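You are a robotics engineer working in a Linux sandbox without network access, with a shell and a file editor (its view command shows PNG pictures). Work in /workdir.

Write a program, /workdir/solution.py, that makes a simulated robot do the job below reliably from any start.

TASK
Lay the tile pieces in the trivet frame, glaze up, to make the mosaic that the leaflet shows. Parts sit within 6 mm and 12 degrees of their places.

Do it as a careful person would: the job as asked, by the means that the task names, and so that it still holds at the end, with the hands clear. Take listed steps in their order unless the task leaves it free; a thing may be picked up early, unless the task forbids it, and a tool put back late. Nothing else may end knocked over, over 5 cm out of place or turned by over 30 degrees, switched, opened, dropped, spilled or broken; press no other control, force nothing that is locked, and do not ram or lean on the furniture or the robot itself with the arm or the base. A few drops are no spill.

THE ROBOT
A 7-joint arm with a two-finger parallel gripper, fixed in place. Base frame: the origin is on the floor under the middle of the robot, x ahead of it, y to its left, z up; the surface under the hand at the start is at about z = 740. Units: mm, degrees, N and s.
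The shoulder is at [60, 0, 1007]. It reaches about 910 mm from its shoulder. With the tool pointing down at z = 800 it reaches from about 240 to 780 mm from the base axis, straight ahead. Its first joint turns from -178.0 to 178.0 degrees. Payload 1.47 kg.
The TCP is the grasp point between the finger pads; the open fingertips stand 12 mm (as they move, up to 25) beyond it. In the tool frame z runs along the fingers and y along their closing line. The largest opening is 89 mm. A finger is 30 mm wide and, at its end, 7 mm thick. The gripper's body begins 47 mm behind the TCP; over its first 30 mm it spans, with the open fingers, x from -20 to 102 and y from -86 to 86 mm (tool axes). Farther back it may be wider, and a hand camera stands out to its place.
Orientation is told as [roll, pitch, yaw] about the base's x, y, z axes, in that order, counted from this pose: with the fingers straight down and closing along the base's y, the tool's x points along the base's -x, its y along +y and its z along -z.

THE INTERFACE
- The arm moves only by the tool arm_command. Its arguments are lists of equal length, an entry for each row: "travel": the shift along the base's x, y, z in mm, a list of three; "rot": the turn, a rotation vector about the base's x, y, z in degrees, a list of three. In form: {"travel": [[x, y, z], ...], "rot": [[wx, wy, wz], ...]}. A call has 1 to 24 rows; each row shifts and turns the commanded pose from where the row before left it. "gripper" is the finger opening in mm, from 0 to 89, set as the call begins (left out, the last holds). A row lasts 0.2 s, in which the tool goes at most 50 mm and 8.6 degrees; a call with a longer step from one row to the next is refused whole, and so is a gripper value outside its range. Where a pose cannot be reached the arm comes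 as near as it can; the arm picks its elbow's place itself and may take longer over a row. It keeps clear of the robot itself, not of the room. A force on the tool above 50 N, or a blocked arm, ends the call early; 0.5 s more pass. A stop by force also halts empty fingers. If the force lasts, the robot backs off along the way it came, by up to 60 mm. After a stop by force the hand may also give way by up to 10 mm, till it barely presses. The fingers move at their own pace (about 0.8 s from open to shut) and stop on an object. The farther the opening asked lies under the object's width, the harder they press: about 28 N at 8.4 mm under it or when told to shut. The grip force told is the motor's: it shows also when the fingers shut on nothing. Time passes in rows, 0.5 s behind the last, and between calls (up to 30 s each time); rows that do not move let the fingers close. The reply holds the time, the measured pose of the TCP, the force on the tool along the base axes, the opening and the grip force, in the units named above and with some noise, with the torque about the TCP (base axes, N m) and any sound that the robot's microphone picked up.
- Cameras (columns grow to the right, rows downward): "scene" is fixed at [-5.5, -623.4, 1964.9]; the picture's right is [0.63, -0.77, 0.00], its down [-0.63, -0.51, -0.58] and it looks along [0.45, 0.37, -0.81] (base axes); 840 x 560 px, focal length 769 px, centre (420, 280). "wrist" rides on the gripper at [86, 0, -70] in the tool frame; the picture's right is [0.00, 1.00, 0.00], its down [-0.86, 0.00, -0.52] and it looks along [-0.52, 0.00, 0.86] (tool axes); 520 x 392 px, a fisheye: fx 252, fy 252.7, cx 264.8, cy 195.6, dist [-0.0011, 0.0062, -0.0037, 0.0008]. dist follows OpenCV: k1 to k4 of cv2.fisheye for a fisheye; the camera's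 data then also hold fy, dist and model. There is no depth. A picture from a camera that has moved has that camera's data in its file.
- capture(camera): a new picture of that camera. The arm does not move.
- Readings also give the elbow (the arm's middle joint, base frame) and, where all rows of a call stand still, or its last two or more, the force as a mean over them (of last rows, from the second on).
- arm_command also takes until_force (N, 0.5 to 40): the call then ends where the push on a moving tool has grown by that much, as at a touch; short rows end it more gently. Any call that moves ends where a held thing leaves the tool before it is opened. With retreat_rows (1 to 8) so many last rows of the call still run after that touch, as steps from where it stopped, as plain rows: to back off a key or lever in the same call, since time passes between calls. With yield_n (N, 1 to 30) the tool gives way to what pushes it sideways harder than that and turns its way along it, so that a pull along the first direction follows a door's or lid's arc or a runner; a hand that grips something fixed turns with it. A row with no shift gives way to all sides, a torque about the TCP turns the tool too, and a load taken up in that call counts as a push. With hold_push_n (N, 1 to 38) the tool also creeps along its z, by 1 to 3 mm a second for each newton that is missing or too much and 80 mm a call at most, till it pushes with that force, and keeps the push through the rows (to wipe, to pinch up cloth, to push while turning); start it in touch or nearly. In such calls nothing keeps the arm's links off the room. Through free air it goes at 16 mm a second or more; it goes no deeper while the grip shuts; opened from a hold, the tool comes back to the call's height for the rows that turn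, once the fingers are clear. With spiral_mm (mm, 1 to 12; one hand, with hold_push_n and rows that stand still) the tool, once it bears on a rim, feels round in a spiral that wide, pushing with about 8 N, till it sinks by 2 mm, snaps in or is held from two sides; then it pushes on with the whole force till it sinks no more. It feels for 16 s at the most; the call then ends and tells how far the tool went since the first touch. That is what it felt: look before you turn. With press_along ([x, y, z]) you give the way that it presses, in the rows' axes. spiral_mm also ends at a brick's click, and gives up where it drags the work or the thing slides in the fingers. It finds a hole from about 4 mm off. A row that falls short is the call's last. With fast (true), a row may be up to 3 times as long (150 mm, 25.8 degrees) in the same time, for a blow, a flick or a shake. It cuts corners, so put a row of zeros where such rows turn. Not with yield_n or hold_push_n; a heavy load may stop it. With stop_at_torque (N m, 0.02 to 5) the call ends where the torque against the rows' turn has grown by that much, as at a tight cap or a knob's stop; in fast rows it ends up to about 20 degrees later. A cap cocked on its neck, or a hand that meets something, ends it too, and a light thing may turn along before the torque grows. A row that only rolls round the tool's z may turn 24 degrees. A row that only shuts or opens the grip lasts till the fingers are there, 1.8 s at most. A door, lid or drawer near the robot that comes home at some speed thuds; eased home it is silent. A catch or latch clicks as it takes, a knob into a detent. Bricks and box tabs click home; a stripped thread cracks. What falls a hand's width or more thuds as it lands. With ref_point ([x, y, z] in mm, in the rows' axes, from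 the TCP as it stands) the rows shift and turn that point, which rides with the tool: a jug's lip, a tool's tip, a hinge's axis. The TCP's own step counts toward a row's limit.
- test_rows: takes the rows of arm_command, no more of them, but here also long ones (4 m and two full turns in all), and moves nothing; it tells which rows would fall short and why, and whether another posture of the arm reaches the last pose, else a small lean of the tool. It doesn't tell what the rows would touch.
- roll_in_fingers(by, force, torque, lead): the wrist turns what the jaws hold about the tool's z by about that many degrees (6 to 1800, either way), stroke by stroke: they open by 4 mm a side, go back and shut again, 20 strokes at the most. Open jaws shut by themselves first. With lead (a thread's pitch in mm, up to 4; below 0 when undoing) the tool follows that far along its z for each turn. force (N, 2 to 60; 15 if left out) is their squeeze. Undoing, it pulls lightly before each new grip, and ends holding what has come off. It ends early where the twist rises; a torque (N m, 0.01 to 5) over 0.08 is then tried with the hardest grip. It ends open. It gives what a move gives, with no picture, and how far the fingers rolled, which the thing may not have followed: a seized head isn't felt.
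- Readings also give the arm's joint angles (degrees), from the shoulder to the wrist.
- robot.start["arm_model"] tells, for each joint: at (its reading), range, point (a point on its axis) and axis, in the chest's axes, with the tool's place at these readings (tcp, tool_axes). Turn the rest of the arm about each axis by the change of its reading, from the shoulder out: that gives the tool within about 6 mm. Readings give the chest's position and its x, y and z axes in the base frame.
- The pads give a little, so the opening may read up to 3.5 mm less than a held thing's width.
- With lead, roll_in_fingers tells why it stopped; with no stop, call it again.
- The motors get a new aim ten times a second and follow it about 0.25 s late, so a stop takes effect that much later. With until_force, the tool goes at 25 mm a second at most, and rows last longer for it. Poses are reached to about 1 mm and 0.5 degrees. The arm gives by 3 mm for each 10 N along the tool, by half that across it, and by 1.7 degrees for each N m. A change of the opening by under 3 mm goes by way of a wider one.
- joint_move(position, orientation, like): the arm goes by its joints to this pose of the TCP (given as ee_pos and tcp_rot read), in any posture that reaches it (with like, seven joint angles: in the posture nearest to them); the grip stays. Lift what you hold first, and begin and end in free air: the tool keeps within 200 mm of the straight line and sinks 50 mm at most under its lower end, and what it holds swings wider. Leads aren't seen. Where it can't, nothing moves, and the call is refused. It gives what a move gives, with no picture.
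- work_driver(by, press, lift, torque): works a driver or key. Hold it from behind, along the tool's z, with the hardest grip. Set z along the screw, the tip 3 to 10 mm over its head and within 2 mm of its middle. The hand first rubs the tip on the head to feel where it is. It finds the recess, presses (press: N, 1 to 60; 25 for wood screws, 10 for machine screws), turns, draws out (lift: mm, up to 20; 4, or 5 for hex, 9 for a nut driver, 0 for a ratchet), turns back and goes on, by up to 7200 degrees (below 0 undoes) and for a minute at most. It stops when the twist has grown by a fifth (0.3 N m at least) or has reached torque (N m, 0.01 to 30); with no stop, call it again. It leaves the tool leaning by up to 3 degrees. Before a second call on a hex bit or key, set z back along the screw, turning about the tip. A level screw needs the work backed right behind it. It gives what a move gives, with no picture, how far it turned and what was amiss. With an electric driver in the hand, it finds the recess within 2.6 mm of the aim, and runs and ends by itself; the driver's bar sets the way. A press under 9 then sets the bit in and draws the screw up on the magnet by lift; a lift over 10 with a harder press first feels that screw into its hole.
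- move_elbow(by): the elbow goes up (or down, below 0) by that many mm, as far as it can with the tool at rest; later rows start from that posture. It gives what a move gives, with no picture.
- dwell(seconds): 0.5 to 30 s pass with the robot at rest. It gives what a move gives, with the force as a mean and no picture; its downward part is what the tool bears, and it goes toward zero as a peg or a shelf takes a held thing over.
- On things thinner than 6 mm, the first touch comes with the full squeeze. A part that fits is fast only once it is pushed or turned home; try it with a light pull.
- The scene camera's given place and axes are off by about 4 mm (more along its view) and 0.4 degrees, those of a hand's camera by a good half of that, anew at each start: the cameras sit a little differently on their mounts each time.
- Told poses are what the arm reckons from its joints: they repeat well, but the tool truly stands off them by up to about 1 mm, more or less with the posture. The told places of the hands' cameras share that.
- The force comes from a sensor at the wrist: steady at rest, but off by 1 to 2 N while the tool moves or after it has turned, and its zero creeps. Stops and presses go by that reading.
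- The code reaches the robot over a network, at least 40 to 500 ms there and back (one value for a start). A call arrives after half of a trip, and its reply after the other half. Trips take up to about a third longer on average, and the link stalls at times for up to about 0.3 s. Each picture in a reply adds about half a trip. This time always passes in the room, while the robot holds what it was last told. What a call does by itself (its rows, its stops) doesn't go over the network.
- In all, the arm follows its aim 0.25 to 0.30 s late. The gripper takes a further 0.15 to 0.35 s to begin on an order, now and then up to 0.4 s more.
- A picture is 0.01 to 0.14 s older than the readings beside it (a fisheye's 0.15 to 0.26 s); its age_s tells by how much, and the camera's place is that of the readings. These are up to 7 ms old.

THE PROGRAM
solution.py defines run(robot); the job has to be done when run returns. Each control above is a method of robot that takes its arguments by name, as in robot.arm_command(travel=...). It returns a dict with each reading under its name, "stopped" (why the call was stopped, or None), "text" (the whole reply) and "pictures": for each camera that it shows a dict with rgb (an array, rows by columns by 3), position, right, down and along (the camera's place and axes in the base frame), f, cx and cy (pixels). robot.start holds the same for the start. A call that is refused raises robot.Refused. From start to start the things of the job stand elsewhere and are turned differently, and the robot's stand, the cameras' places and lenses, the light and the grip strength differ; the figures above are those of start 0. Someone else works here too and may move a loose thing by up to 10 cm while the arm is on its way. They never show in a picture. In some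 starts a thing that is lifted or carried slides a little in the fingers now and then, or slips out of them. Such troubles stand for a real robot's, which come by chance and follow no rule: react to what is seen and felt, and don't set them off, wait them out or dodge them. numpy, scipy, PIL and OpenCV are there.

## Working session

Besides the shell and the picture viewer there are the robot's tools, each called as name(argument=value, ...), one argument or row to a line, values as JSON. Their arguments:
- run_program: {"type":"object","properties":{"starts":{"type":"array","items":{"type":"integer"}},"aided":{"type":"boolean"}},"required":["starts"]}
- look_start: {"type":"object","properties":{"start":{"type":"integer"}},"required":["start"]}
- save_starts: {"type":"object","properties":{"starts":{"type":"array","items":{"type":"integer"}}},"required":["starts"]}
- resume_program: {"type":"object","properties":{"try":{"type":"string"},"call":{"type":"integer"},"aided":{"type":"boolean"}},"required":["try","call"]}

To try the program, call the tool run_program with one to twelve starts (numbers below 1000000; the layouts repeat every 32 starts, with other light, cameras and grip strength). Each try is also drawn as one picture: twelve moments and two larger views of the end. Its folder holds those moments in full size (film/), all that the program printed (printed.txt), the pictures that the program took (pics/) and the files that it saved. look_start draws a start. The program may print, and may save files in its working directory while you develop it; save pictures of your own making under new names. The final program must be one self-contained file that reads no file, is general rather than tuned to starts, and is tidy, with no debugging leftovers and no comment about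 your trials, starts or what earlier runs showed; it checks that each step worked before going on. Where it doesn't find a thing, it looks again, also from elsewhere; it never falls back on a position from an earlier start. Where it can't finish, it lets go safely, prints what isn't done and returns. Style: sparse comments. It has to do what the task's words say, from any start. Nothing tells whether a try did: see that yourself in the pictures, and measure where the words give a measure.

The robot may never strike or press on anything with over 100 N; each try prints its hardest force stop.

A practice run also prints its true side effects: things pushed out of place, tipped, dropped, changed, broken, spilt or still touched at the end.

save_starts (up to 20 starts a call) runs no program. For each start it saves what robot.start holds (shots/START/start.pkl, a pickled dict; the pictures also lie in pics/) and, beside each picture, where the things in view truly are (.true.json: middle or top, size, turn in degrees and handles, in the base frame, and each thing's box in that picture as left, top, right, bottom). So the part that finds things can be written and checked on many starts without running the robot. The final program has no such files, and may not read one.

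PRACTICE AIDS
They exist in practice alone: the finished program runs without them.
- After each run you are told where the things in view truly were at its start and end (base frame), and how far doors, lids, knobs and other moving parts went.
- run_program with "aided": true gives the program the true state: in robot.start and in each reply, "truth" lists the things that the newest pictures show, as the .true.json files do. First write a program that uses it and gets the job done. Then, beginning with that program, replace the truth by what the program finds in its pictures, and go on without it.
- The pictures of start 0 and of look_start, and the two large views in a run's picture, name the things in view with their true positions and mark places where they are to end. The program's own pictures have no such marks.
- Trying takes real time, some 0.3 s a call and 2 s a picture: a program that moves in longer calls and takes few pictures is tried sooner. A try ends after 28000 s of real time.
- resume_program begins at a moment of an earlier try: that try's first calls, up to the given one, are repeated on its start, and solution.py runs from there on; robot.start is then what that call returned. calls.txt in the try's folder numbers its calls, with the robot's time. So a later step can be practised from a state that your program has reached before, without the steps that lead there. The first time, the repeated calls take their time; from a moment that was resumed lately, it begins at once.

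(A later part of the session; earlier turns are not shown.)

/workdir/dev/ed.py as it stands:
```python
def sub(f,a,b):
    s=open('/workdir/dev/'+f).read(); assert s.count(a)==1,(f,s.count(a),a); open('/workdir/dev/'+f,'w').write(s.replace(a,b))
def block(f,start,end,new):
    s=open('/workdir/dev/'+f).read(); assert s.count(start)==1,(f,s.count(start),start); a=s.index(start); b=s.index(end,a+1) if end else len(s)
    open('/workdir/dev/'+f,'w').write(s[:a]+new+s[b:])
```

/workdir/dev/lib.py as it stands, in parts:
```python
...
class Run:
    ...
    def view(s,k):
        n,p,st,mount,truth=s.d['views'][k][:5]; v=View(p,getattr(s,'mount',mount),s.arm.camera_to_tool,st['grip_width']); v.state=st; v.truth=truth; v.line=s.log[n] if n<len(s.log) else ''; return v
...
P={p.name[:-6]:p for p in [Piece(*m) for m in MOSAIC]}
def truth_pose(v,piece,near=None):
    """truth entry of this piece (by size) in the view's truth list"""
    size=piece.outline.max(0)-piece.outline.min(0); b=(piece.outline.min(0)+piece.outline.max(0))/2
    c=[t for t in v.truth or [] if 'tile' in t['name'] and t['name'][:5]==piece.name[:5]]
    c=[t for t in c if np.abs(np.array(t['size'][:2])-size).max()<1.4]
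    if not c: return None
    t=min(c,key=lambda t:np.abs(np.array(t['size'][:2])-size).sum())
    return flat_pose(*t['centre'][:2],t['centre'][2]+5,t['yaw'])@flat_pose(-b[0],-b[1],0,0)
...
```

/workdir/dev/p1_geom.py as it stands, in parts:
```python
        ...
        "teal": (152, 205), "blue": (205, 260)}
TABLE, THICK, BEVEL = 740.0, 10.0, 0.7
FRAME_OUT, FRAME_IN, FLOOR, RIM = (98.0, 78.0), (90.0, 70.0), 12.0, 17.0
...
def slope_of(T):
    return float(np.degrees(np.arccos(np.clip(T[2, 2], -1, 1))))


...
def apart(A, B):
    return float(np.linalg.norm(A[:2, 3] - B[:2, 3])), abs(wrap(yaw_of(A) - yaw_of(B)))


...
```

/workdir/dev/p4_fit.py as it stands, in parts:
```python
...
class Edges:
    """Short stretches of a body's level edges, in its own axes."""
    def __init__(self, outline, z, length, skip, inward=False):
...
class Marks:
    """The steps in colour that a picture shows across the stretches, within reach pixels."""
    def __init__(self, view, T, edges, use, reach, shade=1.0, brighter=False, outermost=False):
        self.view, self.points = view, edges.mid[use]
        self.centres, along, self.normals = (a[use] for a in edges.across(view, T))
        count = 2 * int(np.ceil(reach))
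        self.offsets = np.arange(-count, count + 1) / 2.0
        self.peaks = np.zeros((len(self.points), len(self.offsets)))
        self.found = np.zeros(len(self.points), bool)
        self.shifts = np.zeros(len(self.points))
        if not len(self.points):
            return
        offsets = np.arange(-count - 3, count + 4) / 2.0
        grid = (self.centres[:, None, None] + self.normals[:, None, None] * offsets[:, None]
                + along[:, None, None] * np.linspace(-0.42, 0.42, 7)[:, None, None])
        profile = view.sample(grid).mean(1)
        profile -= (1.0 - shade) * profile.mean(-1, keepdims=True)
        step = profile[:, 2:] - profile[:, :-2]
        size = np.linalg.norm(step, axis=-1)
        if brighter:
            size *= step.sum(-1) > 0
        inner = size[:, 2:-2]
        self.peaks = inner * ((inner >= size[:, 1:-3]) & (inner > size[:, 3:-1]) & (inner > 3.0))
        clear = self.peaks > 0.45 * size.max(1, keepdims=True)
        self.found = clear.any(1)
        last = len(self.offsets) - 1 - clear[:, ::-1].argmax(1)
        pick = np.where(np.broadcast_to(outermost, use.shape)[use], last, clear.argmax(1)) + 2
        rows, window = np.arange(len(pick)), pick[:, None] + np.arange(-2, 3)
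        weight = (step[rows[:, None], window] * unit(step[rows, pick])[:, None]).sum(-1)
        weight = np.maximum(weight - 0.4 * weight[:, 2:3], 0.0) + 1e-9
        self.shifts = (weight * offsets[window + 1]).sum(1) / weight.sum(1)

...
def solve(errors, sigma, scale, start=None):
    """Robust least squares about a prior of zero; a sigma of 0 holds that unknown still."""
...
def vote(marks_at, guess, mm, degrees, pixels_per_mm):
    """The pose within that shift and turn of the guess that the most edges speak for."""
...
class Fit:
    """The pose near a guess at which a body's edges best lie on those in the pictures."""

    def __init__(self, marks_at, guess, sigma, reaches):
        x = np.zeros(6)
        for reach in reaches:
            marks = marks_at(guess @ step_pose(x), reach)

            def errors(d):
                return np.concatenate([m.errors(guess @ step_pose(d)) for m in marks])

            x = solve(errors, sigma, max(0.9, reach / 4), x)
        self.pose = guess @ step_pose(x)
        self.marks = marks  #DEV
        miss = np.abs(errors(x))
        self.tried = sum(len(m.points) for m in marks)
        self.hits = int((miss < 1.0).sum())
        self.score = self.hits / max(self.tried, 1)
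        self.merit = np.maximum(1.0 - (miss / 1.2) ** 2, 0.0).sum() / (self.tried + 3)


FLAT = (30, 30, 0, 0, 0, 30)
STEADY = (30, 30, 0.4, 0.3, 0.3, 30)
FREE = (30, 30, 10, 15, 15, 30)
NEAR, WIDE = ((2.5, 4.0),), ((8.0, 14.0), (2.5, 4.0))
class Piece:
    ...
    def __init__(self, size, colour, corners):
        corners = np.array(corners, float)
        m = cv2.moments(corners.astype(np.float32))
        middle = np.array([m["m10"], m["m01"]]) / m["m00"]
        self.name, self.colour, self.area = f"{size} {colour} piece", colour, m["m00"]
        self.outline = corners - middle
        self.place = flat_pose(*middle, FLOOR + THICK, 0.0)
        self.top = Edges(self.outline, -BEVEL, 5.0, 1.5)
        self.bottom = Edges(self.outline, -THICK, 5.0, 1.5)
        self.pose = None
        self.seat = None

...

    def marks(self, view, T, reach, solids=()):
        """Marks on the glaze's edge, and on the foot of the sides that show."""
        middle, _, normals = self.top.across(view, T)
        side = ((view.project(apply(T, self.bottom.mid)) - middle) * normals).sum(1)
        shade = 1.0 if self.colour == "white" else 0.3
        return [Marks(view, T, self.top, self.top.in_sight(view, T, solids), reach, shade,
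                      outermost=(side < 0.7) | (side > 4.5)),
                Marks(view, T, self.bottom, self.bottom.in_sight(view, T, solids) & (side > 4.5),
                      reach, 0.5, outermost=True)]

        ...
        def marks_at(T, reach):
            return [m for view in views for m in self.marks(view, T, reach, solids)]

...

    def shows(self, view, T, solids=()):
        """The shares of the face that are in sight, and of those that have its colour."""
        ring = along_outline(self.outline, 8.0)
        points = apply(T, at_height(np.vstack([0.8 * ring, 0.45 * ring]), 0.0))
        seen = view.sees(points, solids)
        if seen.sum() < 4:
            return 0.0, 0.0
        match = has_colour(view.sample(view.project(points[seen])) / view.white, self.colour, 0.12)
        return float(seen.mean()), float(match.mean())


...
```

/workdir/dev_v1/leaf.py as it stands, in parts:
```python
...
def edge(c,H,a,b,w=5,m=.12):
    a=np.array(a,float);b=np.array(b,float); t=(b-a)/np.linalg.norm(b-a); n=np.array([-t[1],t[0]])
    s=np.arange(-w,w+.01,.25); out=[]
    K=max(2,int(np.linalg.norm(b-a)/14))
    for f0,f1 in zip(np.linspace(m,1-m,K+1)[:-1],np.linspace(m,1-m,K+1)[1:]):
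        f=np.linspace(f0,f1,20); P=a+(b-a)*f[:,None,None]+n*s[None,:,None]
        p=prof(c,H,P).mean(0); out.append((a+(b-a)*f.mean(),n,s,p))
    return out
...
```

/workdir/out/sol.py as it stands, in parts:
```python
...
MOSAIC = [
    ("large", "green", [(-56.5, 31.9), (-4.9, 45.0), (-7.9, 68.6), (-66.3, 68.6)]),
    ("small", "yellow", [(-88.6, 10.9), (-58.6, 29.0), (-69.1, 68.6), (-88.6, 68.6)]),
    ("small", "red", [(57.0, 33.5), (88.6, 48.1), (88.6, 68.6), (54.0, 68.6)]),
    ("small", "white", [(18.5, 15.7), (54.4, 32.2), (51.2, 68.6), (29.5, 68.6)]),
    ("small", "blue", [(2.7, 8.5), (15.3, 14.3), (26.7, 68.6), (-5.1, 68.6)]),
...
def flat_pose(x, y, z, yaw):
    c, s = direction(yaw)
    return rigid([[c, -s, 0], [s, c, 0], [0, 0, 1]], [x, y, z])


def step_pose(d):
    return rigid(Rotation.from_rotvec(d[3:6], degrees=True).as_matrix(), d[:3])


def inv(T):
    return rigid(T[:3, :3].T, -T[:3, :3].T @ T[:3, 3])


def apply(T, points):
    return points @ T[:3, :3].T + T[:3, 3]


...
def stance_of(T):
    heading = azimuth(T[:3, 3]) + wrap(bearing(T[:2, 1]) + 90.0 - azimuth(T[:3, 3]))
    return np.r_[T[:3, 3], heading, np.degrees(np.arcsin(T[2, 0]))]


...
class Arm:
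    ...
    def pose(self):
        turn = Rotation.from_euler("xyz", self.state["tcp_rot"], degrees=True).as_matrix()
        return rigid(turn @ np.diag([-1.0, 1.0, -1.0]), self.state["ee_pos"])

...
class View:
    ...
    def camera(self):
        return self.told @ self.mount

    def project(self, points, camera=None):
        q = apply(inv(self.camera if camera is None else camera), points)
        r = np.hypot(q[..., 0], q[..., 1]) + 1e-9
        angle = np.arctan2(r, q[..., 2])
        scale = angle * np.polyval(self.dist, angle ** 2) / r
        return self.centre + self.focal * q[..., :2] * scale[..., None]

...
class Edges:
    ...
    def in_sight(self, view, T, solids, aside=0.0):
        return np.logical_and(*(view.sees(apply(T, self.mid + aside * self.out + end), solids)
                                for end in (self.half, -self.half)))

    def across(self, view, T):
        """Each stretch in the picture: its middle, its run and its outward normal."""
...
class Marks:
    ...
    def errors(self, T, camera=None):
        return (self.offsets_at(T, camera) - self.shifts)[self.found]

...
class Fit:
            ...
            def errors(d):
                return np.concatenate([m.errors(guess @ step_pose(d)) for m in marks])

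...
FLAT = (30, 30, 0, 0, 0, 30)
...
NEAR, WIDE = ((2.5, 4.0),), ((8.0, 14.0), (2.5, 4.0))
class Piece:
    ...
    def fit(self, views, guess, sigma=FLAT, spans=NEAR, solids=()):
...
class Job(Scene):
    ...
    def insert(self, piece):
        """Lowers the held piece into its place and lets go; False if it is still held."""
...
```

View /workdir/out/a.png

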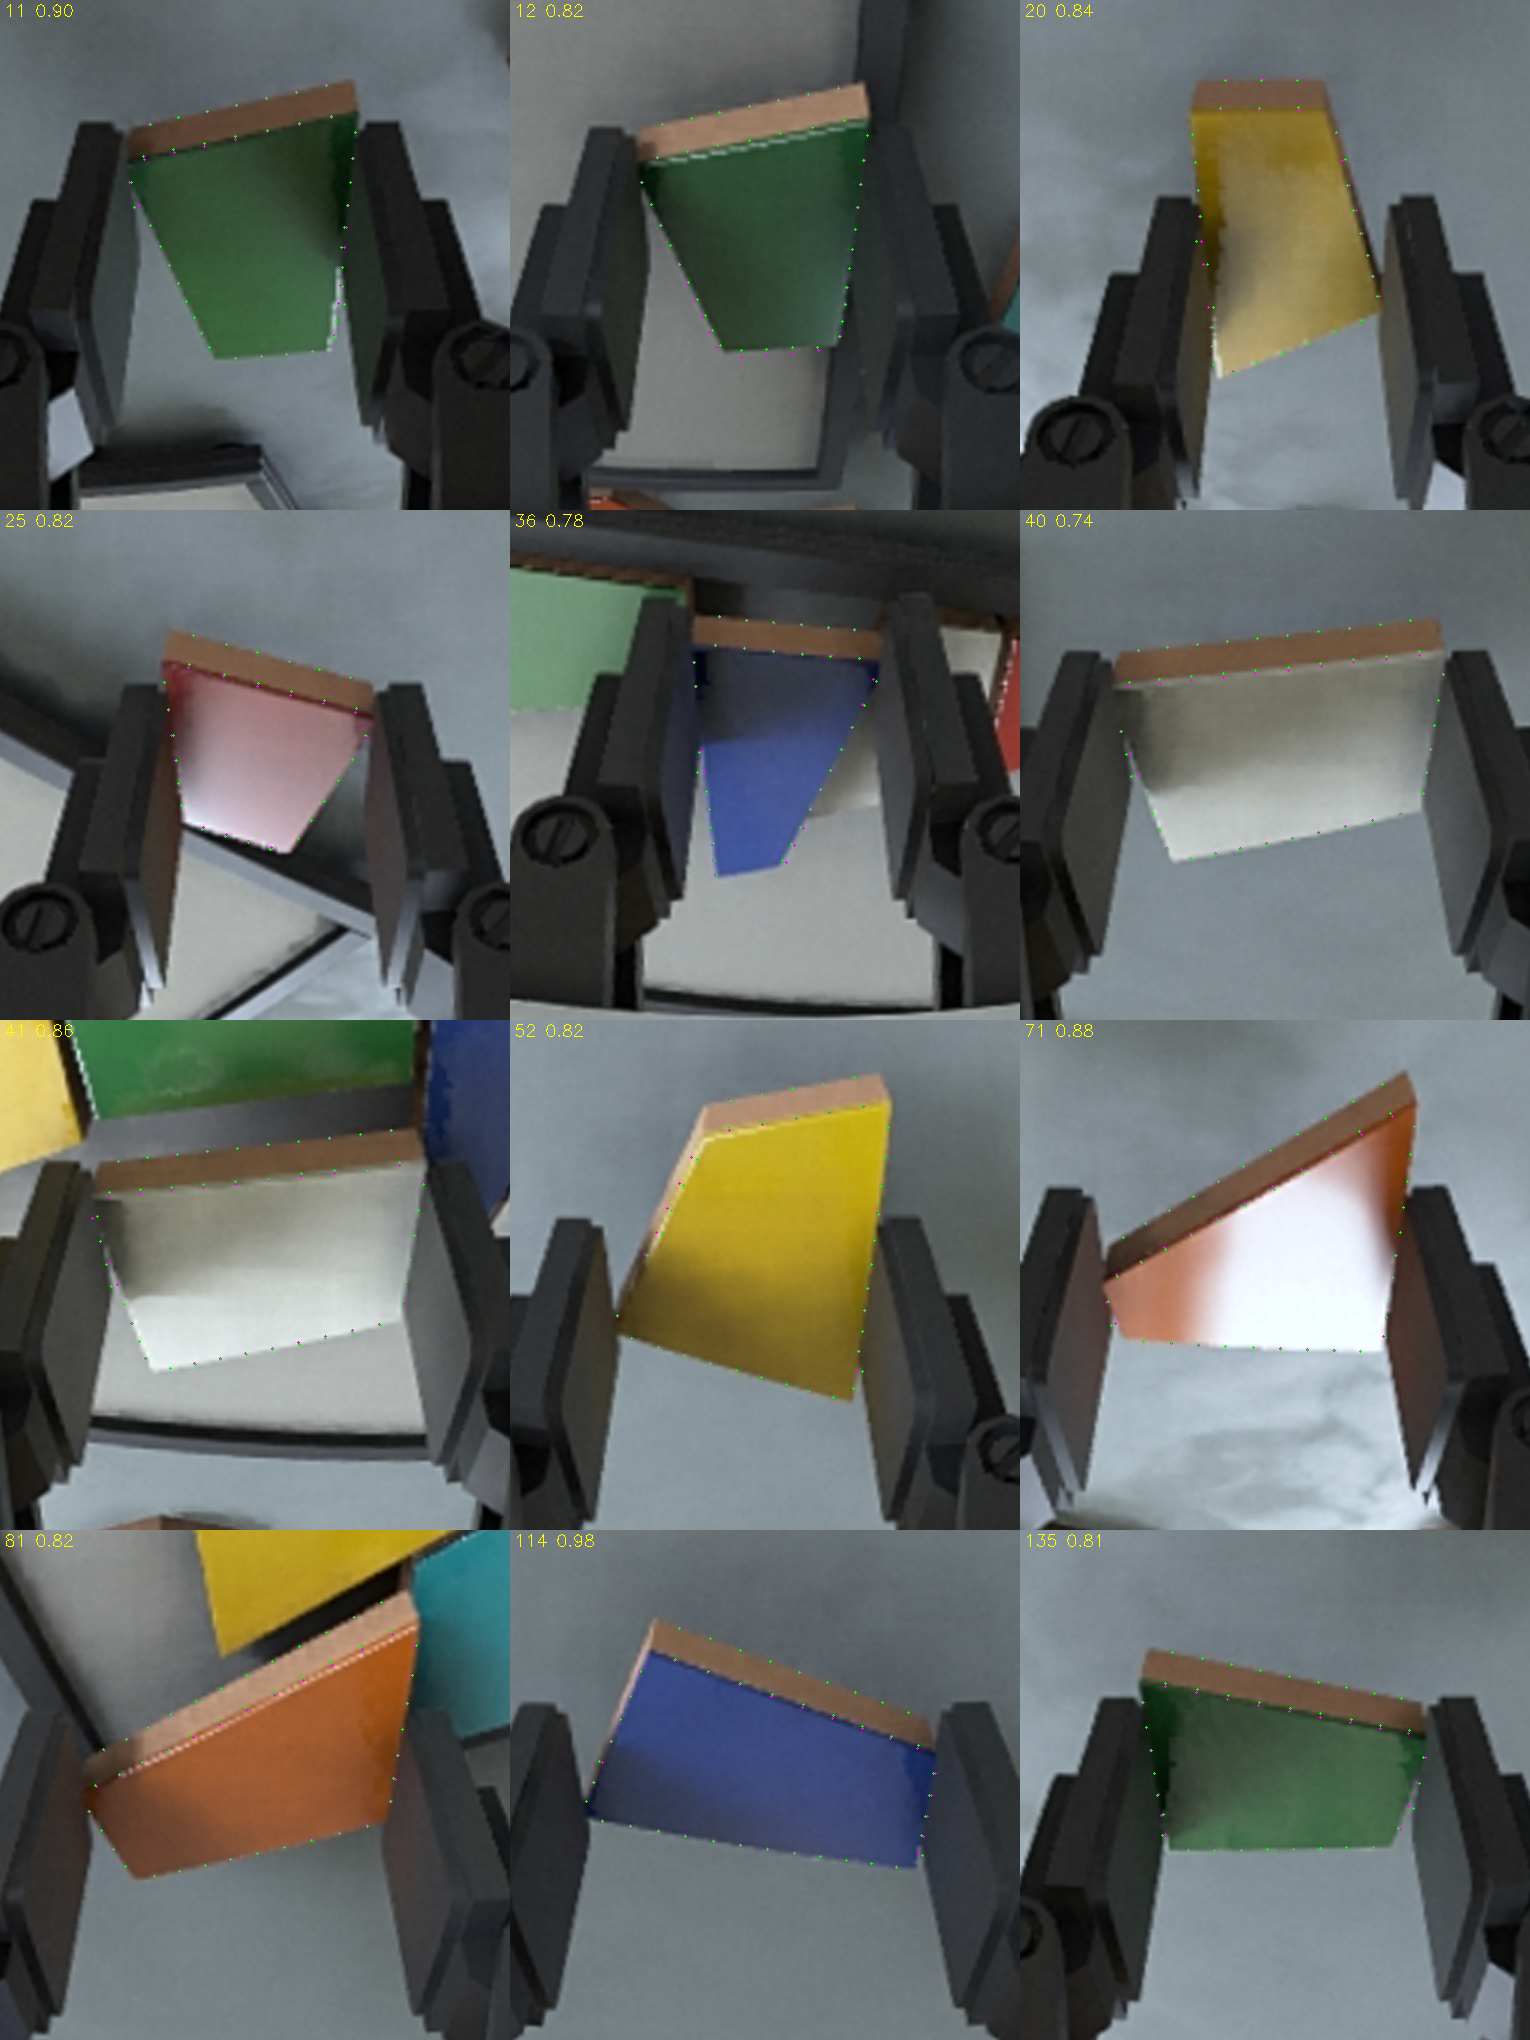

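```bash
cd /workdir && cat > /tmp/a.py <<'E'
import sys; sys.path.insert(0,'/workdir/dev')
from lib import *
r=Run('009'); F=r.d['frame']
names=[m[0]+' '+m[1] for m in MOSAIC]
held=[11,12,20,21,25,26,30,31,35,36,40,41,45,46,52,53,57,58,66,67,71,72,80,81,114,115,135,136]
for i,k in enumerate(held):
    if k in (12,36,72,115): continue
    p=P[names[i//2]]; v=r.view(k)
    T=truth_pose(v,p); T[2,3]+=r.d['table']-740
    f=p.fit([v],T,FLAT,WIDE)
    top,bot=f.marks
    use=p.top.in_sight(v,f.pose,())
    middle,_,normals=p.top.across(v,f.pose)
    side=((v.project(apply(f.pose,p.bottom.mid))-middle)*normals).sum(1)[use][top.found]
    e=-top.errors(f.pose); n=top.normals[top.found]
    def m(x): return '%5.2f(%2d)'%(np.median(x),len(x)) if len(x) else '    -    '
    print(k,'%-13s'%names[i//2],'near',m(e[side>4.5]),'mid',m(e[(side<4.5)&(side>.7)]),'far',m(e[side<-4.5]),'L',m(e[(side<.7)&(side>-4.5)&(n[:,0]<0)]),'R',m(e[(side<.7)&(side>-4.5)&(n[:,0]>0)]),'bottom',m(-bot.errors(f.pose)), 'dist %.0f'%f.distance)
E
python /tmp/a.py
```

```text
11 large green   near  0.82( 7) mid     -     far  0.14(14) L     -     R -0.03(11) bottom -0.38( 7) dist 132
20 small yellow  near  0.58( 3) mid -0.61( 8) far -0.06( 6) L -0.34(11) R     -     bottom -0.36( 3) dist 121
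21 small yellow  near -0.09( 3) mid -0.16( 8) far -0.06( 6) L -0.19(10) R     -     bottom  0.05( 3) dist 121
25 small red     near  1.13( 6) mid     -     far -0.03(10) L -0.05( 6) R     -     bottom -0.12( 6) dist 125
26 small red     near  0.61( 6) mid     -     far -0.08(10) L -0.30( 6) R     -     bottom -0.38( 6) dist 125
30 small white   near  0.06(10) mid     -     far  0.26(13) L -0.27( 5) R     -     bottom  0.07(10) dist 125
31 small white   near  0.51(10) mid     -     far  0.17(15) L -0.23( 3) R     -     bottom -0.29(10) dist 124
35 small blue    near  0.56( 6) mid     -     far  0.02(12) L -0.00(12) R     -     bottom -0.31( 6) dist 136
40 large white   near  1.28(10) mid     -     far  0.33(20) L     -     R -0.32( 2) bottom -0.03(10) dist 127
41 large white   near  1.18(10) mid     -     far  0.42(22) L     -     R -0.28( 1) bottom  0.01(10) dist 127
45 small teal    near  0.41( 7) mid     -     far  0.26( 9) L -0.14( 8) R -0.04( 8) bottom  0.00( 7) dist 123
46 small teal    near  0.05( 7) mid     -     far  0.07( 9) L -0.21( 8) R -0.08( 8) bottom  0.03( 7) dist 123
52 large yellow  near  0.48( 5) mid -1.52( 6) far  0.11(10) L     -     R  0.03(11) bottom -0.10( 5) dist 121
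53 large yellow  near -0.36( 5) mid -0.29( 6) far -0.22(10) L     -     R -0.07(11) bottom  0.09( 5) dist 120
57 large teal    near  0.81(12) mid     -     far  0.39(21) L     -     R     -     bottom  0.03(12) dist 122
58 large teal    near  0.44(12) mid     -     far  0.14(21) L     -     R     -     bottom  0.09(12) dist 122
66 large red     near -1.08(10) mid     -     far -0.14(23) L     -     R     -     bottom -0.03(10) dist 125
67 large red     near -1.11(10) mid     -     far -0.05(23) L     -     R     -     bottom  0.08(10) dist 125
71 large orange  near -0.86(11) mid     -     far  0.03(18) L     -     R -0.17( 3) bottom  0.17(11) dist 124
80 small orange  near  0.07(12) mid     -     far  0.14(19) L     -     R -0.82( 1) bottom  0.11(12) dist 123
81 small orange  near  1.11(12) mid     -     far  0.49(19) L     -     R -0.47( 1) bottom  0.02(12) dist 123
114 large blue    near  0.94( 9) mid -0.14( 7) far  0.35(17) L     -     R     -     bottom  0.05( 9) dist 123
135 small green   near  1.15( 9) mid     -     far  0.28(14) L -0.05( 5) R     -     bottom -0.05( 9) dist 125
136 small green   near  0.60( 9) mid     -     far  0.03(14) L -0.35( 4) R     -     bottom -0.40( 9) dist 124
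```

```bash
cd /workdir && grep -v '#view' runs/009_start9/log.txt | grep 'piece$\|hover\|down\|seat\|settle\|grip' | head -120 | cut -c1-150
```

```text
large green piece
  hover [534.41 -183.64 769.21 -105.41 0.00] 36.57 True 1.44 fit 0.97 True [0.36 0.08]
    settle [-0.39 -0.60 0.19] [0.00 0.00 -0.04]
    settle [0.31 1.10 -0.11] [0.10 -0.20 0.56]
    settle [-0.49 -0.60 -0.41] [0.30 0.10 -0.34]
    settle [-0.49 0.10 0.59] [-0.40 0.10 0.06]
  grip -0.07 26.70 [0.01 0.30 -0.01 -0.06 -0.00] [-0.20 -0.20 0.10]
    settle [-0.76 1.47 3.39] [-0.37 -0.09 1.29]
    settle [0.04 0.07 -0.01] [0.23 0.21 0.39]
    settle [-0.16 -0.23 -0.51] [0.03 -0.19 -0.11]
    settle [0.14 0.47 0.19] [0.03 -0.19 -0.01]
  down [-0.25 -0.50] 0.00 lift 0.50 stopped in row 10: the force o [0.54 -0.03 2.59] 0.31 [-0.30 -0.10 0.30]
  seat large green piece 0.94 [0.31 -1.64] 0.65 free 1.00 -1.42 1.15 off 1.69
large green piece
  seat large green piece 0.83 [0.42 -1.29] 0.43 free 0.81 0.27 1.77 off 1.24
small yellow piece
  hover [597.15 -268.40 769.61 -36.59 0.00] 29.97 True 0.60 fit 1.00 True [0.35 0.05]
    settle [0.40 0.35 0.09] [0.10 0.40 -0.25]
  grip 0.03 27.90 [0.30 -0.65 0.49 -0.25 -0.30] [0.10 0.10 0.00]
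    settle [-0.33 0.23 3.39] [0.18 -0.02 -0.71]
    settle [-0.43 -0.27 0.19] [-0.31 0.18 0.39]
    settle [0.07 0.03 0.29] [0.19 -0.02 -0.31]
    settle [0.07 0.13 -0.41] [0.09 -0.12 0.09]
  down [0.25 -0.25] 0.00 lift 4.90  [-0.03 -0.17 5.09] -0.09 [-0.40 -0.20 -0.60]
  seat small yellow piece 1.00 [0.14 0.10] -2.65 free 0.98 0.42 0.98 off 1.59
small red piece
  hover [639.26 -91.84 769.45 -51.95 0.00] 33.07 True 0.12 fit 1.00 True [0.61 0.14]
    settle [-0.15 -0.34 1.15] [-0.00 -0.10 -0.08]
    settle [0.95 0.06 -0.65] [0.00 -0.10 0.42]
    settle [-0.55 0.26 0.65] [0.00 0.00 -0.08]
    settle [-0.65 0.16 -0.15] [0.30 0.10 -0.08]
  grip 0.13 27.90 [-0.25 0.16 0.75 -0.02 0.00] [0.20 0.20 1.00]
    settle [0.01 0.31 3.49] [0.26 -0.15 -0.08]
    settle [0.71 -0.09 -0.31] [-0.25 0.24 0.32]
    settle [-0.49 0.61 -0.11] [0.36 -0.15 -0.18]
    settle [0.61 -0.09 0.19] [-0.14 -0.16 0.12]
  down [-0.50 -0.50] 0.00 lift 0.50  [-0.29 0.01 0.79] 0.08 [0.00 0.10 -0.20]
  seat small red piece 1.00 [-0.40 0.05] -0.19 free 1.00 0.91 1.97 off 0.80
small white piece
  hover [461.30 -158.90 768.59 65.05 0.00] 43.37 True 0.00 fit 1.00 True [0.44 0.02]
    settle [0.10 -0.62 0.11] [0.00 0.00 -0.03]
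    settle [-0.30 0.18 -0.69] [0.00 0.00 0.17]
    settle [-0.20 -0.62 0.41] [0.00 0.00 0.17]
    settle [-0.30 0.18 0.11] [0.00 0.00 -0.33]
  grip -0.17 27.90 [-0.00 0.78 0.21 -0.17 -0.10] [-0.10 0.20 0.60]
    settle [-0.36 0.48 4.14] [0.28 0.05 -0.28]
    settle [-0.06 -0.12 0.14] [-0.12 0.05 0.42]
    settle [0.14 -0.02 0.24] [-0.12 -0.05 -0.28]
  down [-0.25 -0.50] 0.00 lift 5.10  [0.64 -0.52 5.04] -0.02 [0.20 0.00 -0.10]
  seat small white piece 1.00 [-0.02 -1.00] -0.98 free 1.00 -0.13 0.77 off 0.73
small blue piece
  hover [703.07 353.76 769.54 -31.54 10.00] 31.51 True 4.92 fit 1.00 True [0.36 0.00]
    settle [-0.36 -0.01 0.36] [-0.13 0.10 0.16]
  grip 0.09 27.60 [-0.56 -0.61 -0.44 0.37 -0.40] [0.00 -0.20 0.50]
    settle [-0.59 -0.47 1.94] [0.35 3.61 -1.16]
    settle [0.21 0.43 -0.16] [0.36 -0.00 0.31]
    settle [-0.39 0.33 0.34] [-0.20 0.20 -0.09]
    settle [0.21 0.03 -0.06] [0.19 -0.10 0.01]
  down [-0.25 -0.50] 0.00 lift 5.70  [0.11 0.23 6.04] 0.06 [0.20 0.10 -0.30]
  seat small blue piece 0.91 [-0.44 -0.41] 1.99 free 0.92 0.31 2.15 off 1.62
large white piece
  hover [729.30 -120.25 767.39 10.87 0.00] 52.48 True 1.84 fit 1.00 True [0.57 0.01]
    settle [-0.19 -0.52 -0.19] [0.00 -0.20 0.28]
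  grip -0.08 27.80 [-0.59 -0.02 0.01 0.32 0.30] [0.30 -0.10 0.50]
    settle [-0.29 0.56 3.21] [-0.15 -0.39 0.00]
    settle [0.81 0.36 0.01] [0.05 0.11 0.20]
    settle [-0.19 -0.14 0.41] [0.05 0.21 0.30]
    settle [-0.29 0.36 0.11] [-0.04 -0.09 -0.50]
  down [0.00 0.00] 0.00 lift 5.50  [0.21 -0.24 6.01] -0.00 [0.00 0.00 -0.50]
  seat large white piece 0.88 [-0.40 -0.53] -2.12 free 0.88 0.01 0.01 off 1.77
small teal piece
  hover [770.09 34.74 768.79 -29.24 10.00] 41.54 True 0.84 fit 1.00 True [0.64 0.23]
    settle [-0.29 -0.56 -0.99] [0.06 -0.10 0.22]
    settle [0.01 0.54 0.21] [-0.24 0.20 0.22]
  grip 0.06 26.20 [0.41 -0.46 0.21 0.29 -0.20] [0.00 0.10 0.30]
    settle [0.75 -0.31 2.98] [0.17 0.13 0.40]
    settle [-0.05 0.59 -0.12] [0.01 -0.17 0.20]
    settle [0.05 -0.11 -0.52] [0.13 0.03 0.10]
    settle [0.35 0.19 0.68] [-0.14 0.03 -0.09]
  down [0.25 -0.25] 0.00 lift 4.70  [-0.15 -0.01 4.68] 0.20 [0.00 0.30 -0.60]
  seat small teal piece 1.00 [-0.68 1.32] -2.03 free 0.98 0.96 1.42 off 2.61
small teal piece
  seat small teal piece 0.90 [0.53 -2.25] -2.00 free 0.90 0.88 1.08 off 1.65
large yellow piece
  hover [451.47 245.05 768.58 53.53 0.00] 43.41 True 0.60 fit 1.00 True [1.27 0.11]
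    settle [-0.47 0.07 -0.08] [0.00 0.00 0.22]
  grip -0.21 26.70 [0.23 0.67 0.92 0.28 0.00] [0.20 0.00 0.00]
    settle [-0.99 -0.33 4.48] [0.25 0.20 0.28]
    settle [-0.49 0.87 -0.02] [0.15 -0.30 -0.22]
    settle [0.61 -0.03 -0.02] [-0.35 0.20 0.18]
    settle [-0.09 -0.33 -0.42] [0.25 0.10 0.08]
  down [0.00 -0.25] 0.00 lift 0.50  [-0.09 -0.43 0.18] 0.12 [-0.20 0.30 -0.50]
  seat large yellow piece 0.96 [-1.57 -0.12] 0.18 free 0.96 0.28 0.81 off 1.97
large teal piece
  hover [464.59 92.01 766.66 -3.74 0.00] 56.84 True 0.00 fit 1.00 True [0.72 0.00]
    settle [-0.06 0.16 -0.36] [-0.10 0.20 -0.04]
  grip 0.36 27.70 [0.34 0.26 0.14 -0.16 0.10] [-0.10 -0.10 0.20]
    settle [-0.14 -0.12 4.34] [0.12 -0.26 0.08]
    settle [-0.44 0.68 -0.06] [-0.09 0.24 0.48]
    settle [-0.14 -0.42 -0.46] [-0.08 -0.06 -0.23]
    settle [0.36 0.18 0.64] [-0.08 -0.16 0.07]
  down [0.50 0.00] 0.00 lift 5.30  [0.06 0.28 5.44] 0.33 [0.20 0.10 -0.20]
  seat large teal piece 0.85 [-0.46 -1.19] 0.53 free 0.77 0.08 5.17 off 1.56
large teal piece
  seat large teal piece 0.88 [0.01 -1.16] 0.76 free 0.88 0.87 0.77 off 1.92
large red piece
  hover [573.24 353.72 768.19 -67.16 -5.00] 47.60 True 0.36 fit 1.00 True [1.42 0.12]
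    settle [0.14 0.42 0.11] [-0.12 0.10 -0.18]
  grip -0.10 26.60 [0.44 -0.48 0.21 -0.32 0.10] [0.20 0.00 0.60]
    settle [0.15 0.02 2.28] [0.06 -0.14 -0.12]
    settle [-0.25 0.22 0.38] [-0.00 0.36 0.28]
    settle [0.25 -0.18 0.18] [-0.01 -0.14 0.18]
    settle [0.45 0.12 -0.12] [-0.14 -0.14 -0.12]
  down [0.50 0.50] 0.00 lift 6.30  [0.05 -0.18 6.48] 0.04 [0.00 0.30 -0.50]
  seat large red piece 0.89 [-0.29 0.07] -0.57 free 0.91 0.17 0.57 off 1.27
large orange piece
  hover [593.37 266.35 767.91 -70.98 0.00] 48.89 True 0.00 fit 1.00 True [0.52 0.25]
    settle [-0.20 -0.78 -1.61] [-0.20 0.00 -0.13]
    settle [0.40 0.72 0.59] [0.30 -0.00 -0.03]
    settle [0.00 -0.18 -0.51] [-0.20 0.10 0.07]
```

```bash
cd /workdir && cp -r dev dev_v2 && python - <<'E'
import sys; sys.path.insert(0,'dev')
from ed import *
sub('p4_fit.py','''    def __init__(self, marks_at, guess, sigma, reaches):
        x = np.zeros(6)
        for reach in reaches:
            marks = marks_at(guess @ step_pose(x), reach)

            def errors(d):
                return np.concatenate([m.errors(guess @ step_pose(d)) for m in marks])

            x = solve(errors, sigma, max(0.9, reach / 4), x)
        self.pose = guess @ step_pose(x)
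''','''    def __init__(self, marks_at, guess, sigma, reaches, pivot=None):
        pivot = guess if pivot is None else pivot
        arm, x = inv(pivot) @ guess, np.zeros(6)
        for reach in reaches:
            marks = marks_at(pivot @ step_pose(x) @ arm, reach)

            def errors(d):
                return np.concatenate([m.errors(pivot @ step_pose(d) @ arm) for m in marks])

            x = solve(errors, sigma, max(0.9, reach / 4), x)
        self.pose = pivot @ step_pose(x) @ arm
''')
E
cat > /tmp/a.py <<'E'
import sys; sys.path.insert(0,'/workdir/dev')
from lib import *
r=Run('009'); F=r.d['frame']
names=[m[0]+' '+m[1] for m in MOSAIC]
held=[11,12,20,21,25,26,30,31,35,36,40,41,45,46,52,53,57,58,66,67,71,72,80,81,114,115,135,136]
def marks(self,view,T,reach,sil=True):
    middle, _, normals = self.top.across(view, T)
    side = ((view.project(apply(T, self.bottom.mid)) - middle) * normals).sum(1)
    shade = 1.0 if self.colour == "white" else 0.3
    foot=self.bottom.in_sight(view, T, ()) & (side > 2.5)
    return [Marks(view, T, self.top, self.top.in_sight(view, T, ())&(side<0.7), reach, shade, outermost=True),
            Marks(view, T, self.bottom, foot, reach, 0.5, outermost=True)]
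prev=None
for i,k in enumerate(held):
    p=P[names[i//2]]; v=r.view(k)
    if i%2==0:
        T=truth_pose(v,p); T[2,3]=r.d['table']+40; T=p.fit([v],T,FLAT,WIDE).pose; H=inv(v.tool)@T
    g=v.tool@H
    tt=[t for t in v.truth if 'tile' in t['name'] and t['centre'][2]>762][0]
    s=stance_of(v.tool); piv=flat_pose(*g[:2,3],g[2,3]-2,s[3])
    out=''
    for sg in ((3,1,0.5,0.3,1.5,2),(3,1,1,0.5,4,2)):
        f=Fit(lambda T,reach:marks(p,v,T,reach),g,sg,(6,4,3,2,2),piv)
        d=inv(piv)@f.pose@inv(g)@piv
        out+=' | %.2f %.2f  xyz %5.2f %5.2f %5.2f  rot %5.2f %5.2f %5.2f'%(f.score,f.merit,*d[:3,3],*Rotation.from_matrix(d[:3,:3]).as_rotvec(degrees=True))
    print('%3d %-13s'%(k,names[i//2]),tt['tilt'],'%5.1f %5.1f'%(tt['foot_top_z'][0]-.9-g[2,3]+10,tt['foot_top_z'][1]-.9-g[2,3]),out)
E
python /tmp/a.py
```

```text
 11 large green   0  -0.0  -0.0  | 0.91 0.79  xyz -0.35 -0.05 -0.13  rot -0.04  0.43 -0.09 | 0.97 0.83  xyz -0.57 -0.05 -0.39  rot -0.08  0.72 -0.18
 12 large green   3  -3.2   0.8  | 0.97 0.75  xyz  0.61  0.12 -0.60  rot -0.04 -2.45 -0.71 | 1.00 0.88  xyz  0.02  0.06 -1.37  rot -0.12 -2.50 -0.87
 20 small yellow  0  -1.0  -0.0  | 0.90 0.72  xyz -0.16 -0.11 -0.09  rot  0.02 -0.38  0.18 | 0.90 0.72  xyz -0.21 -0.13 -0.19  rot  0.05 -0.38  0.25
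 21 small yellow  0  -0.3  -0.3  | 0.95 0.74  xyz -0.04 -0.19 -0.09  rot  0.01 -0.55  0.65 | 0.95 0.73  xyz -0.04 -0.24 -0.12  rot  0.02 -0.80  0.75
 25 small red     0  -0.0  -0.0  | 1.00 0.85  xyz -0.16  0.04 -0.06  rot  0.02  0.51  0.01 | 1.00 0.85  xyz -0.28  0.06 -0.24  rot  0.04  1.09  0.14
 26 small red     0  -0.1  -0.1  | 1.00 0.82  xyz -0.11 -0.02 -0.13  rot  0.03  0.27  0.16 | 1.00 0.84  xyz -0.25 -0.00 -0.32  rot  0.07  0.61  0.22
 30 small white   0  -1.0  -0.0  | 1.00 0.85  xyz -0.18  0.01 -0.19  rot  0.03 -0.15  0.01 | 1.00 0.87  xyz -0.39  0.06 -0.50  rot  0.07  0.21  0.12
 31 small white   0  -0.2  -0.2  | 1.00 0.85  xyz -0.16 -0.10 -0.15  rot  0.04  0.06  0.05 | 1.00 0.87  xyz -0.34 -0.04 -0.47  rot  0.10  0.63  0.20
 35 small blue    0  -0.0  -0.0  | 1.00 0.85  xyz -0.20  0.02  0.03  rot  0.01  0.37 -0.07 | 1.00 0.86  xyz -0.24  0.05 -0.04  rot  0.02  0.60  0.02
 36 small blue    5  -5.9   0.1  | 0.67 0.56  xyz  1.19  0.30 -0.14  rot  0.02  0.01 -0.66 | 0.87 0.75  xyz  1.21 -0.16 -0.90  rot  0.00 -5.26  1.39
 40 large white   0  -0.0  -0.0  | 0.91 0.82  xyz -0.10 -0.01  0.01  rot -0.03  0.50 -0.14 | 0.91 0.82  xyz -0.13 -0.01 -0.05  rot -0.07  0.66 -0.16
 41 large white   0  -0.1  -0.1  | 0.94 0.82  xyz -0.03  0.00  0.05  rot -0.02  0.57 -0.12 | 0.91 0.82  xyz -0.04  0.00  0.03  rot -0.05  0.70 -0.14
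 45 small teal    0  -0.0  -0.0  | 0.97 0.80  xyz -0.06 -0.03 -0.02  rot -0.04  0.23 -0.16 | 0.94 0.78  xyz -0.04  0.02  0.06  rot -0.10  0.20 -0.13
 46 small teal    0  -0.4   0.6  | 0.97 0.81  xyz  0.08  0.00 -0.08  rot -0.00  0.12 -0.51 | 0.97 0.81  xyz  0.02  0.00 -0.32  rot -0.02  0.63 -0.57
 52 large yellow  0  -0.0  -0.0  | 0.97 0.88  xyz -0.18 -0.05 -0.08  rot  0.01  0.17  0.06 | 0.97 0.89  xyz -0.22 -0.07 -0.15  rot  0.03  0.31  0.07
 53 large yellow  0   0.4   0.4  | 1.00 0.90  xyz -0.20 -0.06 -0.06  rot -0.01  0.46 -0.05 | 1.00 0.90  xyz -0.27 -0.08 -0.19  rot  0.00  0.69 -0.11
 57 large teal    0  -0.0  -0.0  | 1.00 0.89  xyz  0.01 -0.03  0.08  rot  0.05  0.57 -0.08 | 1.00 0.89  xyz -0.00 -0.05  0.07  rot  0.13  0.67 -0.16
 58 large teal    0   0.5   0.5  | 1.00 0.87  xyz  0.17  0.00  0.23  rot  0.06  0.79 -0.13 | 1.00 0.88  xyz  0.28  0.00  0.33  rot  0.14  0.97 -0.18
 66 large red     0  -0.0  -0.0  | 1.00 0.90  xyz -0.16 -0.00 -0.21  rot  0.04 -0.01  0.13 | 1.00 0.90  xyz -0.33  0.01 -0.39  rot  0.07  0.15  0.18
 67 large red     0  -1.1  -0.1  | 0.97 0.86  xyz -0.10 -0.03 -0.21  rot  0.04  0.07  0.14 | 0.97 0.87  xyz -0.31 -0.01 -0.44  rot  0.08  0.31  0.23
 71 large orange  0  -0.0  -0.0  | 0.97 0.85  xyz  0.11  0.06  0.01  rot -0.01  0.24 -0.26 | 0.97 0.86  xyz  0.08  0.03 -0.06  rot -0.02  0.47 -0.31
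 72 large orange  3  -1.6   0.4  | 1.00 0.90  xyz  0.25  0.08  0.04  rot  0.00  0.56 -0.44 | 1.00 0.90  xyz  0.18  0.04 -0.08  rot  0.01  0.98 -0.54
 80 small orange  0  -1.0  -1.0  | 0.91 0.82  xyz -0.15  0.01 -0.15  rot -0.02 -0.15 -0.09 | 0.97 0.84  xyz -0.34  0.06 -0.36  rot -0.01  0.05 -0.18
 81 small orange  0  -1.1  -1.1  | 0.91 0.82  xyz -0.05 -0.03 -0.14  rot -0.01 -0.03  0.06 | 0.94 0.83  xyz -0.19 -0.04 -0.37  rot -0.02  0.34 -0.11
114 large blue    0  -0.0  -0.0  | 0.96 0.86  xyz  0.05  0.17  0.08  rot  0.02  0.53  0.33 | 0.96 0.86  xyz  0.09  0.18  0.06  rot  0.04  0.88  0.40
115 large blue    2  -1.8   0.2  | 1.00 0.87  xyz  0.35  0.34  0.12  rot  0.01  1.09  0.15 | 0.73 0.57  xyz  1.95  0.34  0.33  rot  0.19  5.39 -0.28
135 small green   0  -0.0  -0.0  | 0.93 0.79  xyz -0.08  0.02 -0.00  rot  0.01  0.42  0.07 | 0.93 0.80  xyz -0.15  0.07 -0.13  rot  0.01  0.81  0.11
136 small green   0   0.8   0.8  | 0.96 0.84  xyz -0.01  0.17 -0.05  rot  0.02  0.65 -0.11 | 0.96 0.85  xyz -0.10  0.17 -0.21  rot  0.04  1.13 -0.03
```

```bash
cd /workdir && cat dev/t5.py dev/t4.py | cut -c1-220; nproc
```

```text
import sys,time; sys.path.insert(0,'dev'); from lib import *
np.set_printoptions(precision=1,suppress=True)
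def closeups(r):
    out=[]; 
    for k in range(9,len(r)):
        n=r.d['views'][k][0]; name=[l for l in r.log[:n] if l.endswith('piece') and not l.startswith(' ')]
        if not name or n>=len(r.log): continue
        kind=r.log[n].split()[0]
        if kind in('hover','held','frame'): out.append((k,name[-1][:-6],kind))
    return out
if __name__=='__main__':
  r=Run(sys.argv[1]); rng=np.random.default_rng(0); bad=0; N=0; t0=time.time(); seen={}
  for k,n,kind in closeups(r):
    seen[n,kind]=seen.get((n,kind),0)+1
    if seen[n,kind]>3: continue
    v=r.view(k); p=P[n]; T=truth_pose(v,p)
    if T is None: continue
    f=p.fit([v],T); o=[]
    for i in range(6):
        g=p.fit([v],T@flat_pose(*rng.uniform(-5,5,2),0,rng.uniform(-9,9)),spans=((8,14),(2.5,4))); d=apart(g.pose,f.pose); N+=1
        if d[0]>.7 or d[1]>1: bad+=1; o.append('%.1f/%.1f(%.2f)'%(*d,g.score))
    if o or f.score<.8: print(k,n,kind,'%.2f %d'%(f.score,f.tried),(inv(v.tool)@f.pose-inv(v.tool)@T)[:2,3],*o)
  print(bad,N,(time.time()-t0)/N)
import sys,time; sys.path.insert(0,'dev'); from lib import *
pieces=[Piece(*m) for m in MOSAIC]
t0=time.time(); F={p.name:Grips(p,FINE,False) for p in pieces}; R={p.name:Grips(p,ROUGH,True) for p in pieces}; print(time.time()-t0)
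ims=[]
for s in (6,8,13,7,11):
    st,arm,V=survey_log(s); tt=true_tiles(s,pieces); views=[v for n,v in V]
    fr=Frame(); fr.pose=frame_guesses(views[:6],740.)[0]; calibrate(views,fr,arm.mount)
    room=Room(740.); t0=time.time(); room.chart(views[:6],fr,[fr.solid(5)]+[p.solid(tt[p.name],4) for p in pieces]); t1=time.time()-t0
    im=np.full(CELLS.shape[:2]+(3,),90,np.uint8); im[room.bare]=200; im[room.levels[0]==0]=(0,0,255); im[room.levels[1]==0]=(255,0,0); ims.append(im[::-1,::-1])
    o=[]
    for k,p in enumerate(pieces):
        g=F[p.name]; others=[q.solid(tt[q.name]) for q in pieces[k+1:]]+fr.walls()
        a=stance_cost(room,g.at(tt[p.name]),g.opening,others,HOVER); b=stance_cost(room,g.at(fr.pose@p.place),g.width+8,[],25)
        base=g.flaw+.2*np.abs(g.local[:,4]); c=a+b+base; i=c.argmin(); j=(b+base).argmin()
        if np.isfinite(c[i]): o.append('%d/%.0f'%(g.local[i,4],c[i]))
        else:
            r=R[p.name]; c=stance_cost(room,r.at(tt[p.name]),r.opening,others,HOVER)+r.flaw+.2*np.abs(r.local[:,4]); i=c.argmin()
            o.append('[R%d/%.0f n%d, place %d/%.0f]'%(r.local[i,4],c[i],np.isfinite(c).sum(),g.local[j,4],(b+base)[j]))
    print(s,round(t1,1),*o)
cv2.imwrite('out/a.png',np.vstack([np.hstack(ims[:3]),np.hstack(ims[2:])])[...,::-1])
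2
```

```bash
cd /workdir && python - <<'E'
import sys; sys.path.insert(0,'dev')
from ed import *
block('p4_fit.py','    def marks(self, view, T, reach, solids=()):','    def shows(','''    def marks(self, view, T, reach, crowded=False, solids=()):
        """Marks on the outline against what lies behind; among others, on the glaze's edge."""
        middle, _, normals = self.top.across(view, T)
        near = ((view.project(apply(T, self.bottom.mid)) - middle) * normals).sum(1) > 0.7
        shade = 1.0 if self.colour == "white" else 0.6 if crowded else 0.3
        other = self.skirt if crowded else self.bottom
        return [Marks(view, T, edges, use & edges.in_sight(view, T, solids), reach, contrast,
                      outermost=reach < 3 or not crowded)
                for edges, use, contrast in ((self.top, ~near, shade), (other, near, 0.5))]

    def fit(self, views, guess, sigma=FLAT, spans=NEAR, crowded=False, pivot=None):
        def marks_at(T, reach):
            return [m for view in views for m in self.marks(view, T, reach, crowded)]

        distance = min(np.linalg.norm(guess[:3, 3] - view.camera[:3, 3]) for view in views)
        for mm, degrees in spans:
            guess = vote(marks_at, guess, mm, degrees, views[0].focal[0] / distance)
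        fit = Fit(marks_at, guess, sigma, (2, 2) if sigma == FLAT else (3, 3, 2, 2), pivot)
        fit.distance = distance
        fit.good = fit.score > 0.65 and fit.hits > 0.45 * len(self.top.mid)
        return fit

''')
sub('p4_fit.py','''        self.bottom = Edges(self.outline, -THICK, 5.0, 1.5)
''','''        self.skirt = Edges(self.outline, -GLAZE, 5.0, 1.5)
        self.bottom = Edges(self.outline, -THICK, 5.0, 1.5)
''')
sub('p4_fit.py','STEADY = (30, 30, 0.4, 0.3, 0.3, 30)','CLAMPED = (3, 2, 0.7, 0.3, 2.5, 5)')
sub('p1_geom.py','TABLE, THICK, BEVEL = 740.0, 10.0, 0.7','TABLE, THICK, BEVEL, GLAZE = 740.0, 10.0, 0.7, 1.1')
sub('p4_fit.py','''        pick = np.where(np.broadcast_to(outermost, use.shape)[use], last, clear.argmax(1)) + 2''','''        pick = (last if outermost else clear.argmax(1)) + 2''')
E
cat > /tmp/b.py <<'E'
import sys; sys.path.insert(0,'/workdir/dev')
from lib import *
import lib
r=Run('009'); F=r.d['frame']; z=r.d['table']+22
pairs=[(139,140)]+[(k,k+1) for k in range(141,183,4)]
def test(show=False):
    rows=[]
    for a,b in pairs:
        V=[r.view(a),r.view(b)]
        for n,p in P.items():
            T=truth_pose(V[0],p)
            if T is None: continue
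            T[2,3]=z
            if min(p.shows(v,T)[0] for v in V)<0.99: continue
            f=p.fit(V,T,FLAT,NEAR,True); g=p.fit(V,f.pose,FREE,(),True)
            rows.append((f.score,f.merit,g.score,g.merit-f.merit,g.pose[2,3]-z,slope_of(g.pose),*apart(f.pose,T)))
            if show and (f.score<.75 or g.merit-f.merit>.1 or slope_of(g.pose)>3 or abs(rows[-1][4])>1.4): print(a,n,np.round(rows[-1],2))
    R=np.array(rows); print(len(R),'mean',np.round(R.mean(0),2),'\n  min',np.round(R.min(0),2),'\n  max',np.round(R.max(0),2))
if __name__=='__main__': test(True)
E
python /tmp/b.py
```

```text
139 large green [ 0.91  0.81  0.89 -0.03  0.79  3.42  1.14  0.45]
139 small red [ 0.86  0.76  0.95  0.03 -1.18  6.52  1.26  0.1 ]
139 small blue [0.75 0.65 0.83 0.1  1.15 4.78 0.27 0.41]
139 large yellow [0.74 0.64 0.75 0.03 0.68 0.84 0.81 0.01]
139 large teal [ 0.94  0.84  0.97  0.01 -0.29  3.02  0.85  0.03]
139 small green [ 0.84  0.72  0.86  0.06 -0.27  3.65  2.13  0.34]
141 small yellow [0.93 0.74 0.96 0.15 0.91 1.49 0.54 0.1 ]
141 small blue [0.57 0.48 0.75 0.2  1.88 3.06 0.55 0.22]
141 large white [0.89 0.73 0.95 0.14 1.21 0.31 0.91 0.31]
141 small teal [0.88 0.71 0.98 0.18 1.29 0.46 1.04 0.21]
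141 large yellow [0.84 0.67 0.88 0.14 1.62 1.15 1.12 0.91]
141 small orange [0.77 0.68 0.97 0.12 2.75 4.22 1.06 0.37]
141 small green [ 0.71  0.65  0.72 -0.03  2.03  1.51  1.6   0.81]
145 large red [0.79 0.71 0.76 0.   1.86 0.38 1.05 0.63]
149 small white [0.82 0.74 1.   0.17 1.24 4.56 0.78 0.12]
149 small blue [0.63 0.52 0.78 0.16 0.74 9.8  0.73 0.27]
149 large red [0.71 0.6  0.95 0.21 1.15 2.04 1.4  0.36]
149 large orange [0.8  0.62 0.81 0.14 1.65 1.33 1.16 0.33]
149 small green [ 0.77  0.66  0.77 -0.01  1.9   1.83  2.89  0.91]
153 large green [0.88 0.78 0.98 0.1  0.92 2.99 0.99 0.31]
153 small blue [0.75 0.6  0.8  0.1  1.13 8.53 0.1  0.13]
157 small blue [0.72 0.6  0.83 0.15 1.18 3.25 0.09 0.35]
157 large yellow [0.74 0.66 0.84 0.09 0.92 1.08 1.12 0.26]
157 small orange [0.75 0.66 0.91 0.14 1.89 5.21 0.99 0.07]
157 large blue [0.8  0.73 0.92 0.13 0.76 1.78 2.15 0.1 ]
157 small green [ 0.8   0.75  0.8  -0.05  1.95  3.64  0.83  0.32]
161 large green [ 0.95  0.87  0.94 -0.03  1.17  3.04  0.97  0.33]
161 large red [ 0.82  0.75  0.77 -0.04  1.83  1.32  0.88  0.33]
161 large blue [0.82 0.67 0.94 0.15 0.15 3.53 1.15 0.18]
161 small green [ 0.86  0.79  0.84 -0.04  1.23  3.03  0.62  0.36]
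165 small blue [0.73 0.63 0.82 0.09 0.76 9.6  0.54 0.34]
165 large yellow [ 0.71  0.64  0.72 -0.   -0.18  2.07  1.05  0.03]
165 large red [0.84 0.73 0.94 0.11 0.7  1.54 1.01 0.3 ]
165 large blue [0.88 0.73 0.85 0.03 1.5  2.18 0.9  0.01]
165 small green [0.75 0.69 0.86 0.09 0.34 5.99 1.34 0.31]
169 small green [0.79 0.7  0.82 0.   1.3  5.75 0.34 0.35]
173 large green [0.74 0.64 0.82 0.06 0.1  1.2  1.3  0.64]
173 large red [0.83 0.68 0.89 0.12 0.76 0.83 0.89 0.14]
173 large blue [ 0.86  0.65  0.71 -0.04  1.    9.24  0.93  0.36]
177 large yellow [0.66 0.61 0.76 0.06 0.7  1.82 0.62 0.18]
177 large blue [0.88 0.66 0.92 0.2  0.43 4.87 0.65 0.18]
181 large yellow [0.72 0.57 0.89 0.2  1.57 1.31 1.19 0.87]
181 large red [0.77 0.71 0.88 0.11 0.47 1.12 0.93 0.34]
181 large blue [0.88 0.6  0.92 0.2  1.46 4.05 1.84 0.03]
108 mean [0.87 0.77 0.9  0.05 0.62 1.9  0.92 0.25] 
  min [ 0.57  0.48  0.71 -0.06 -1.18  0.11  0.09  0.01] 
  max [1.   0.93 1.   0.21 2.75 9.8  2.89 0.96]
```

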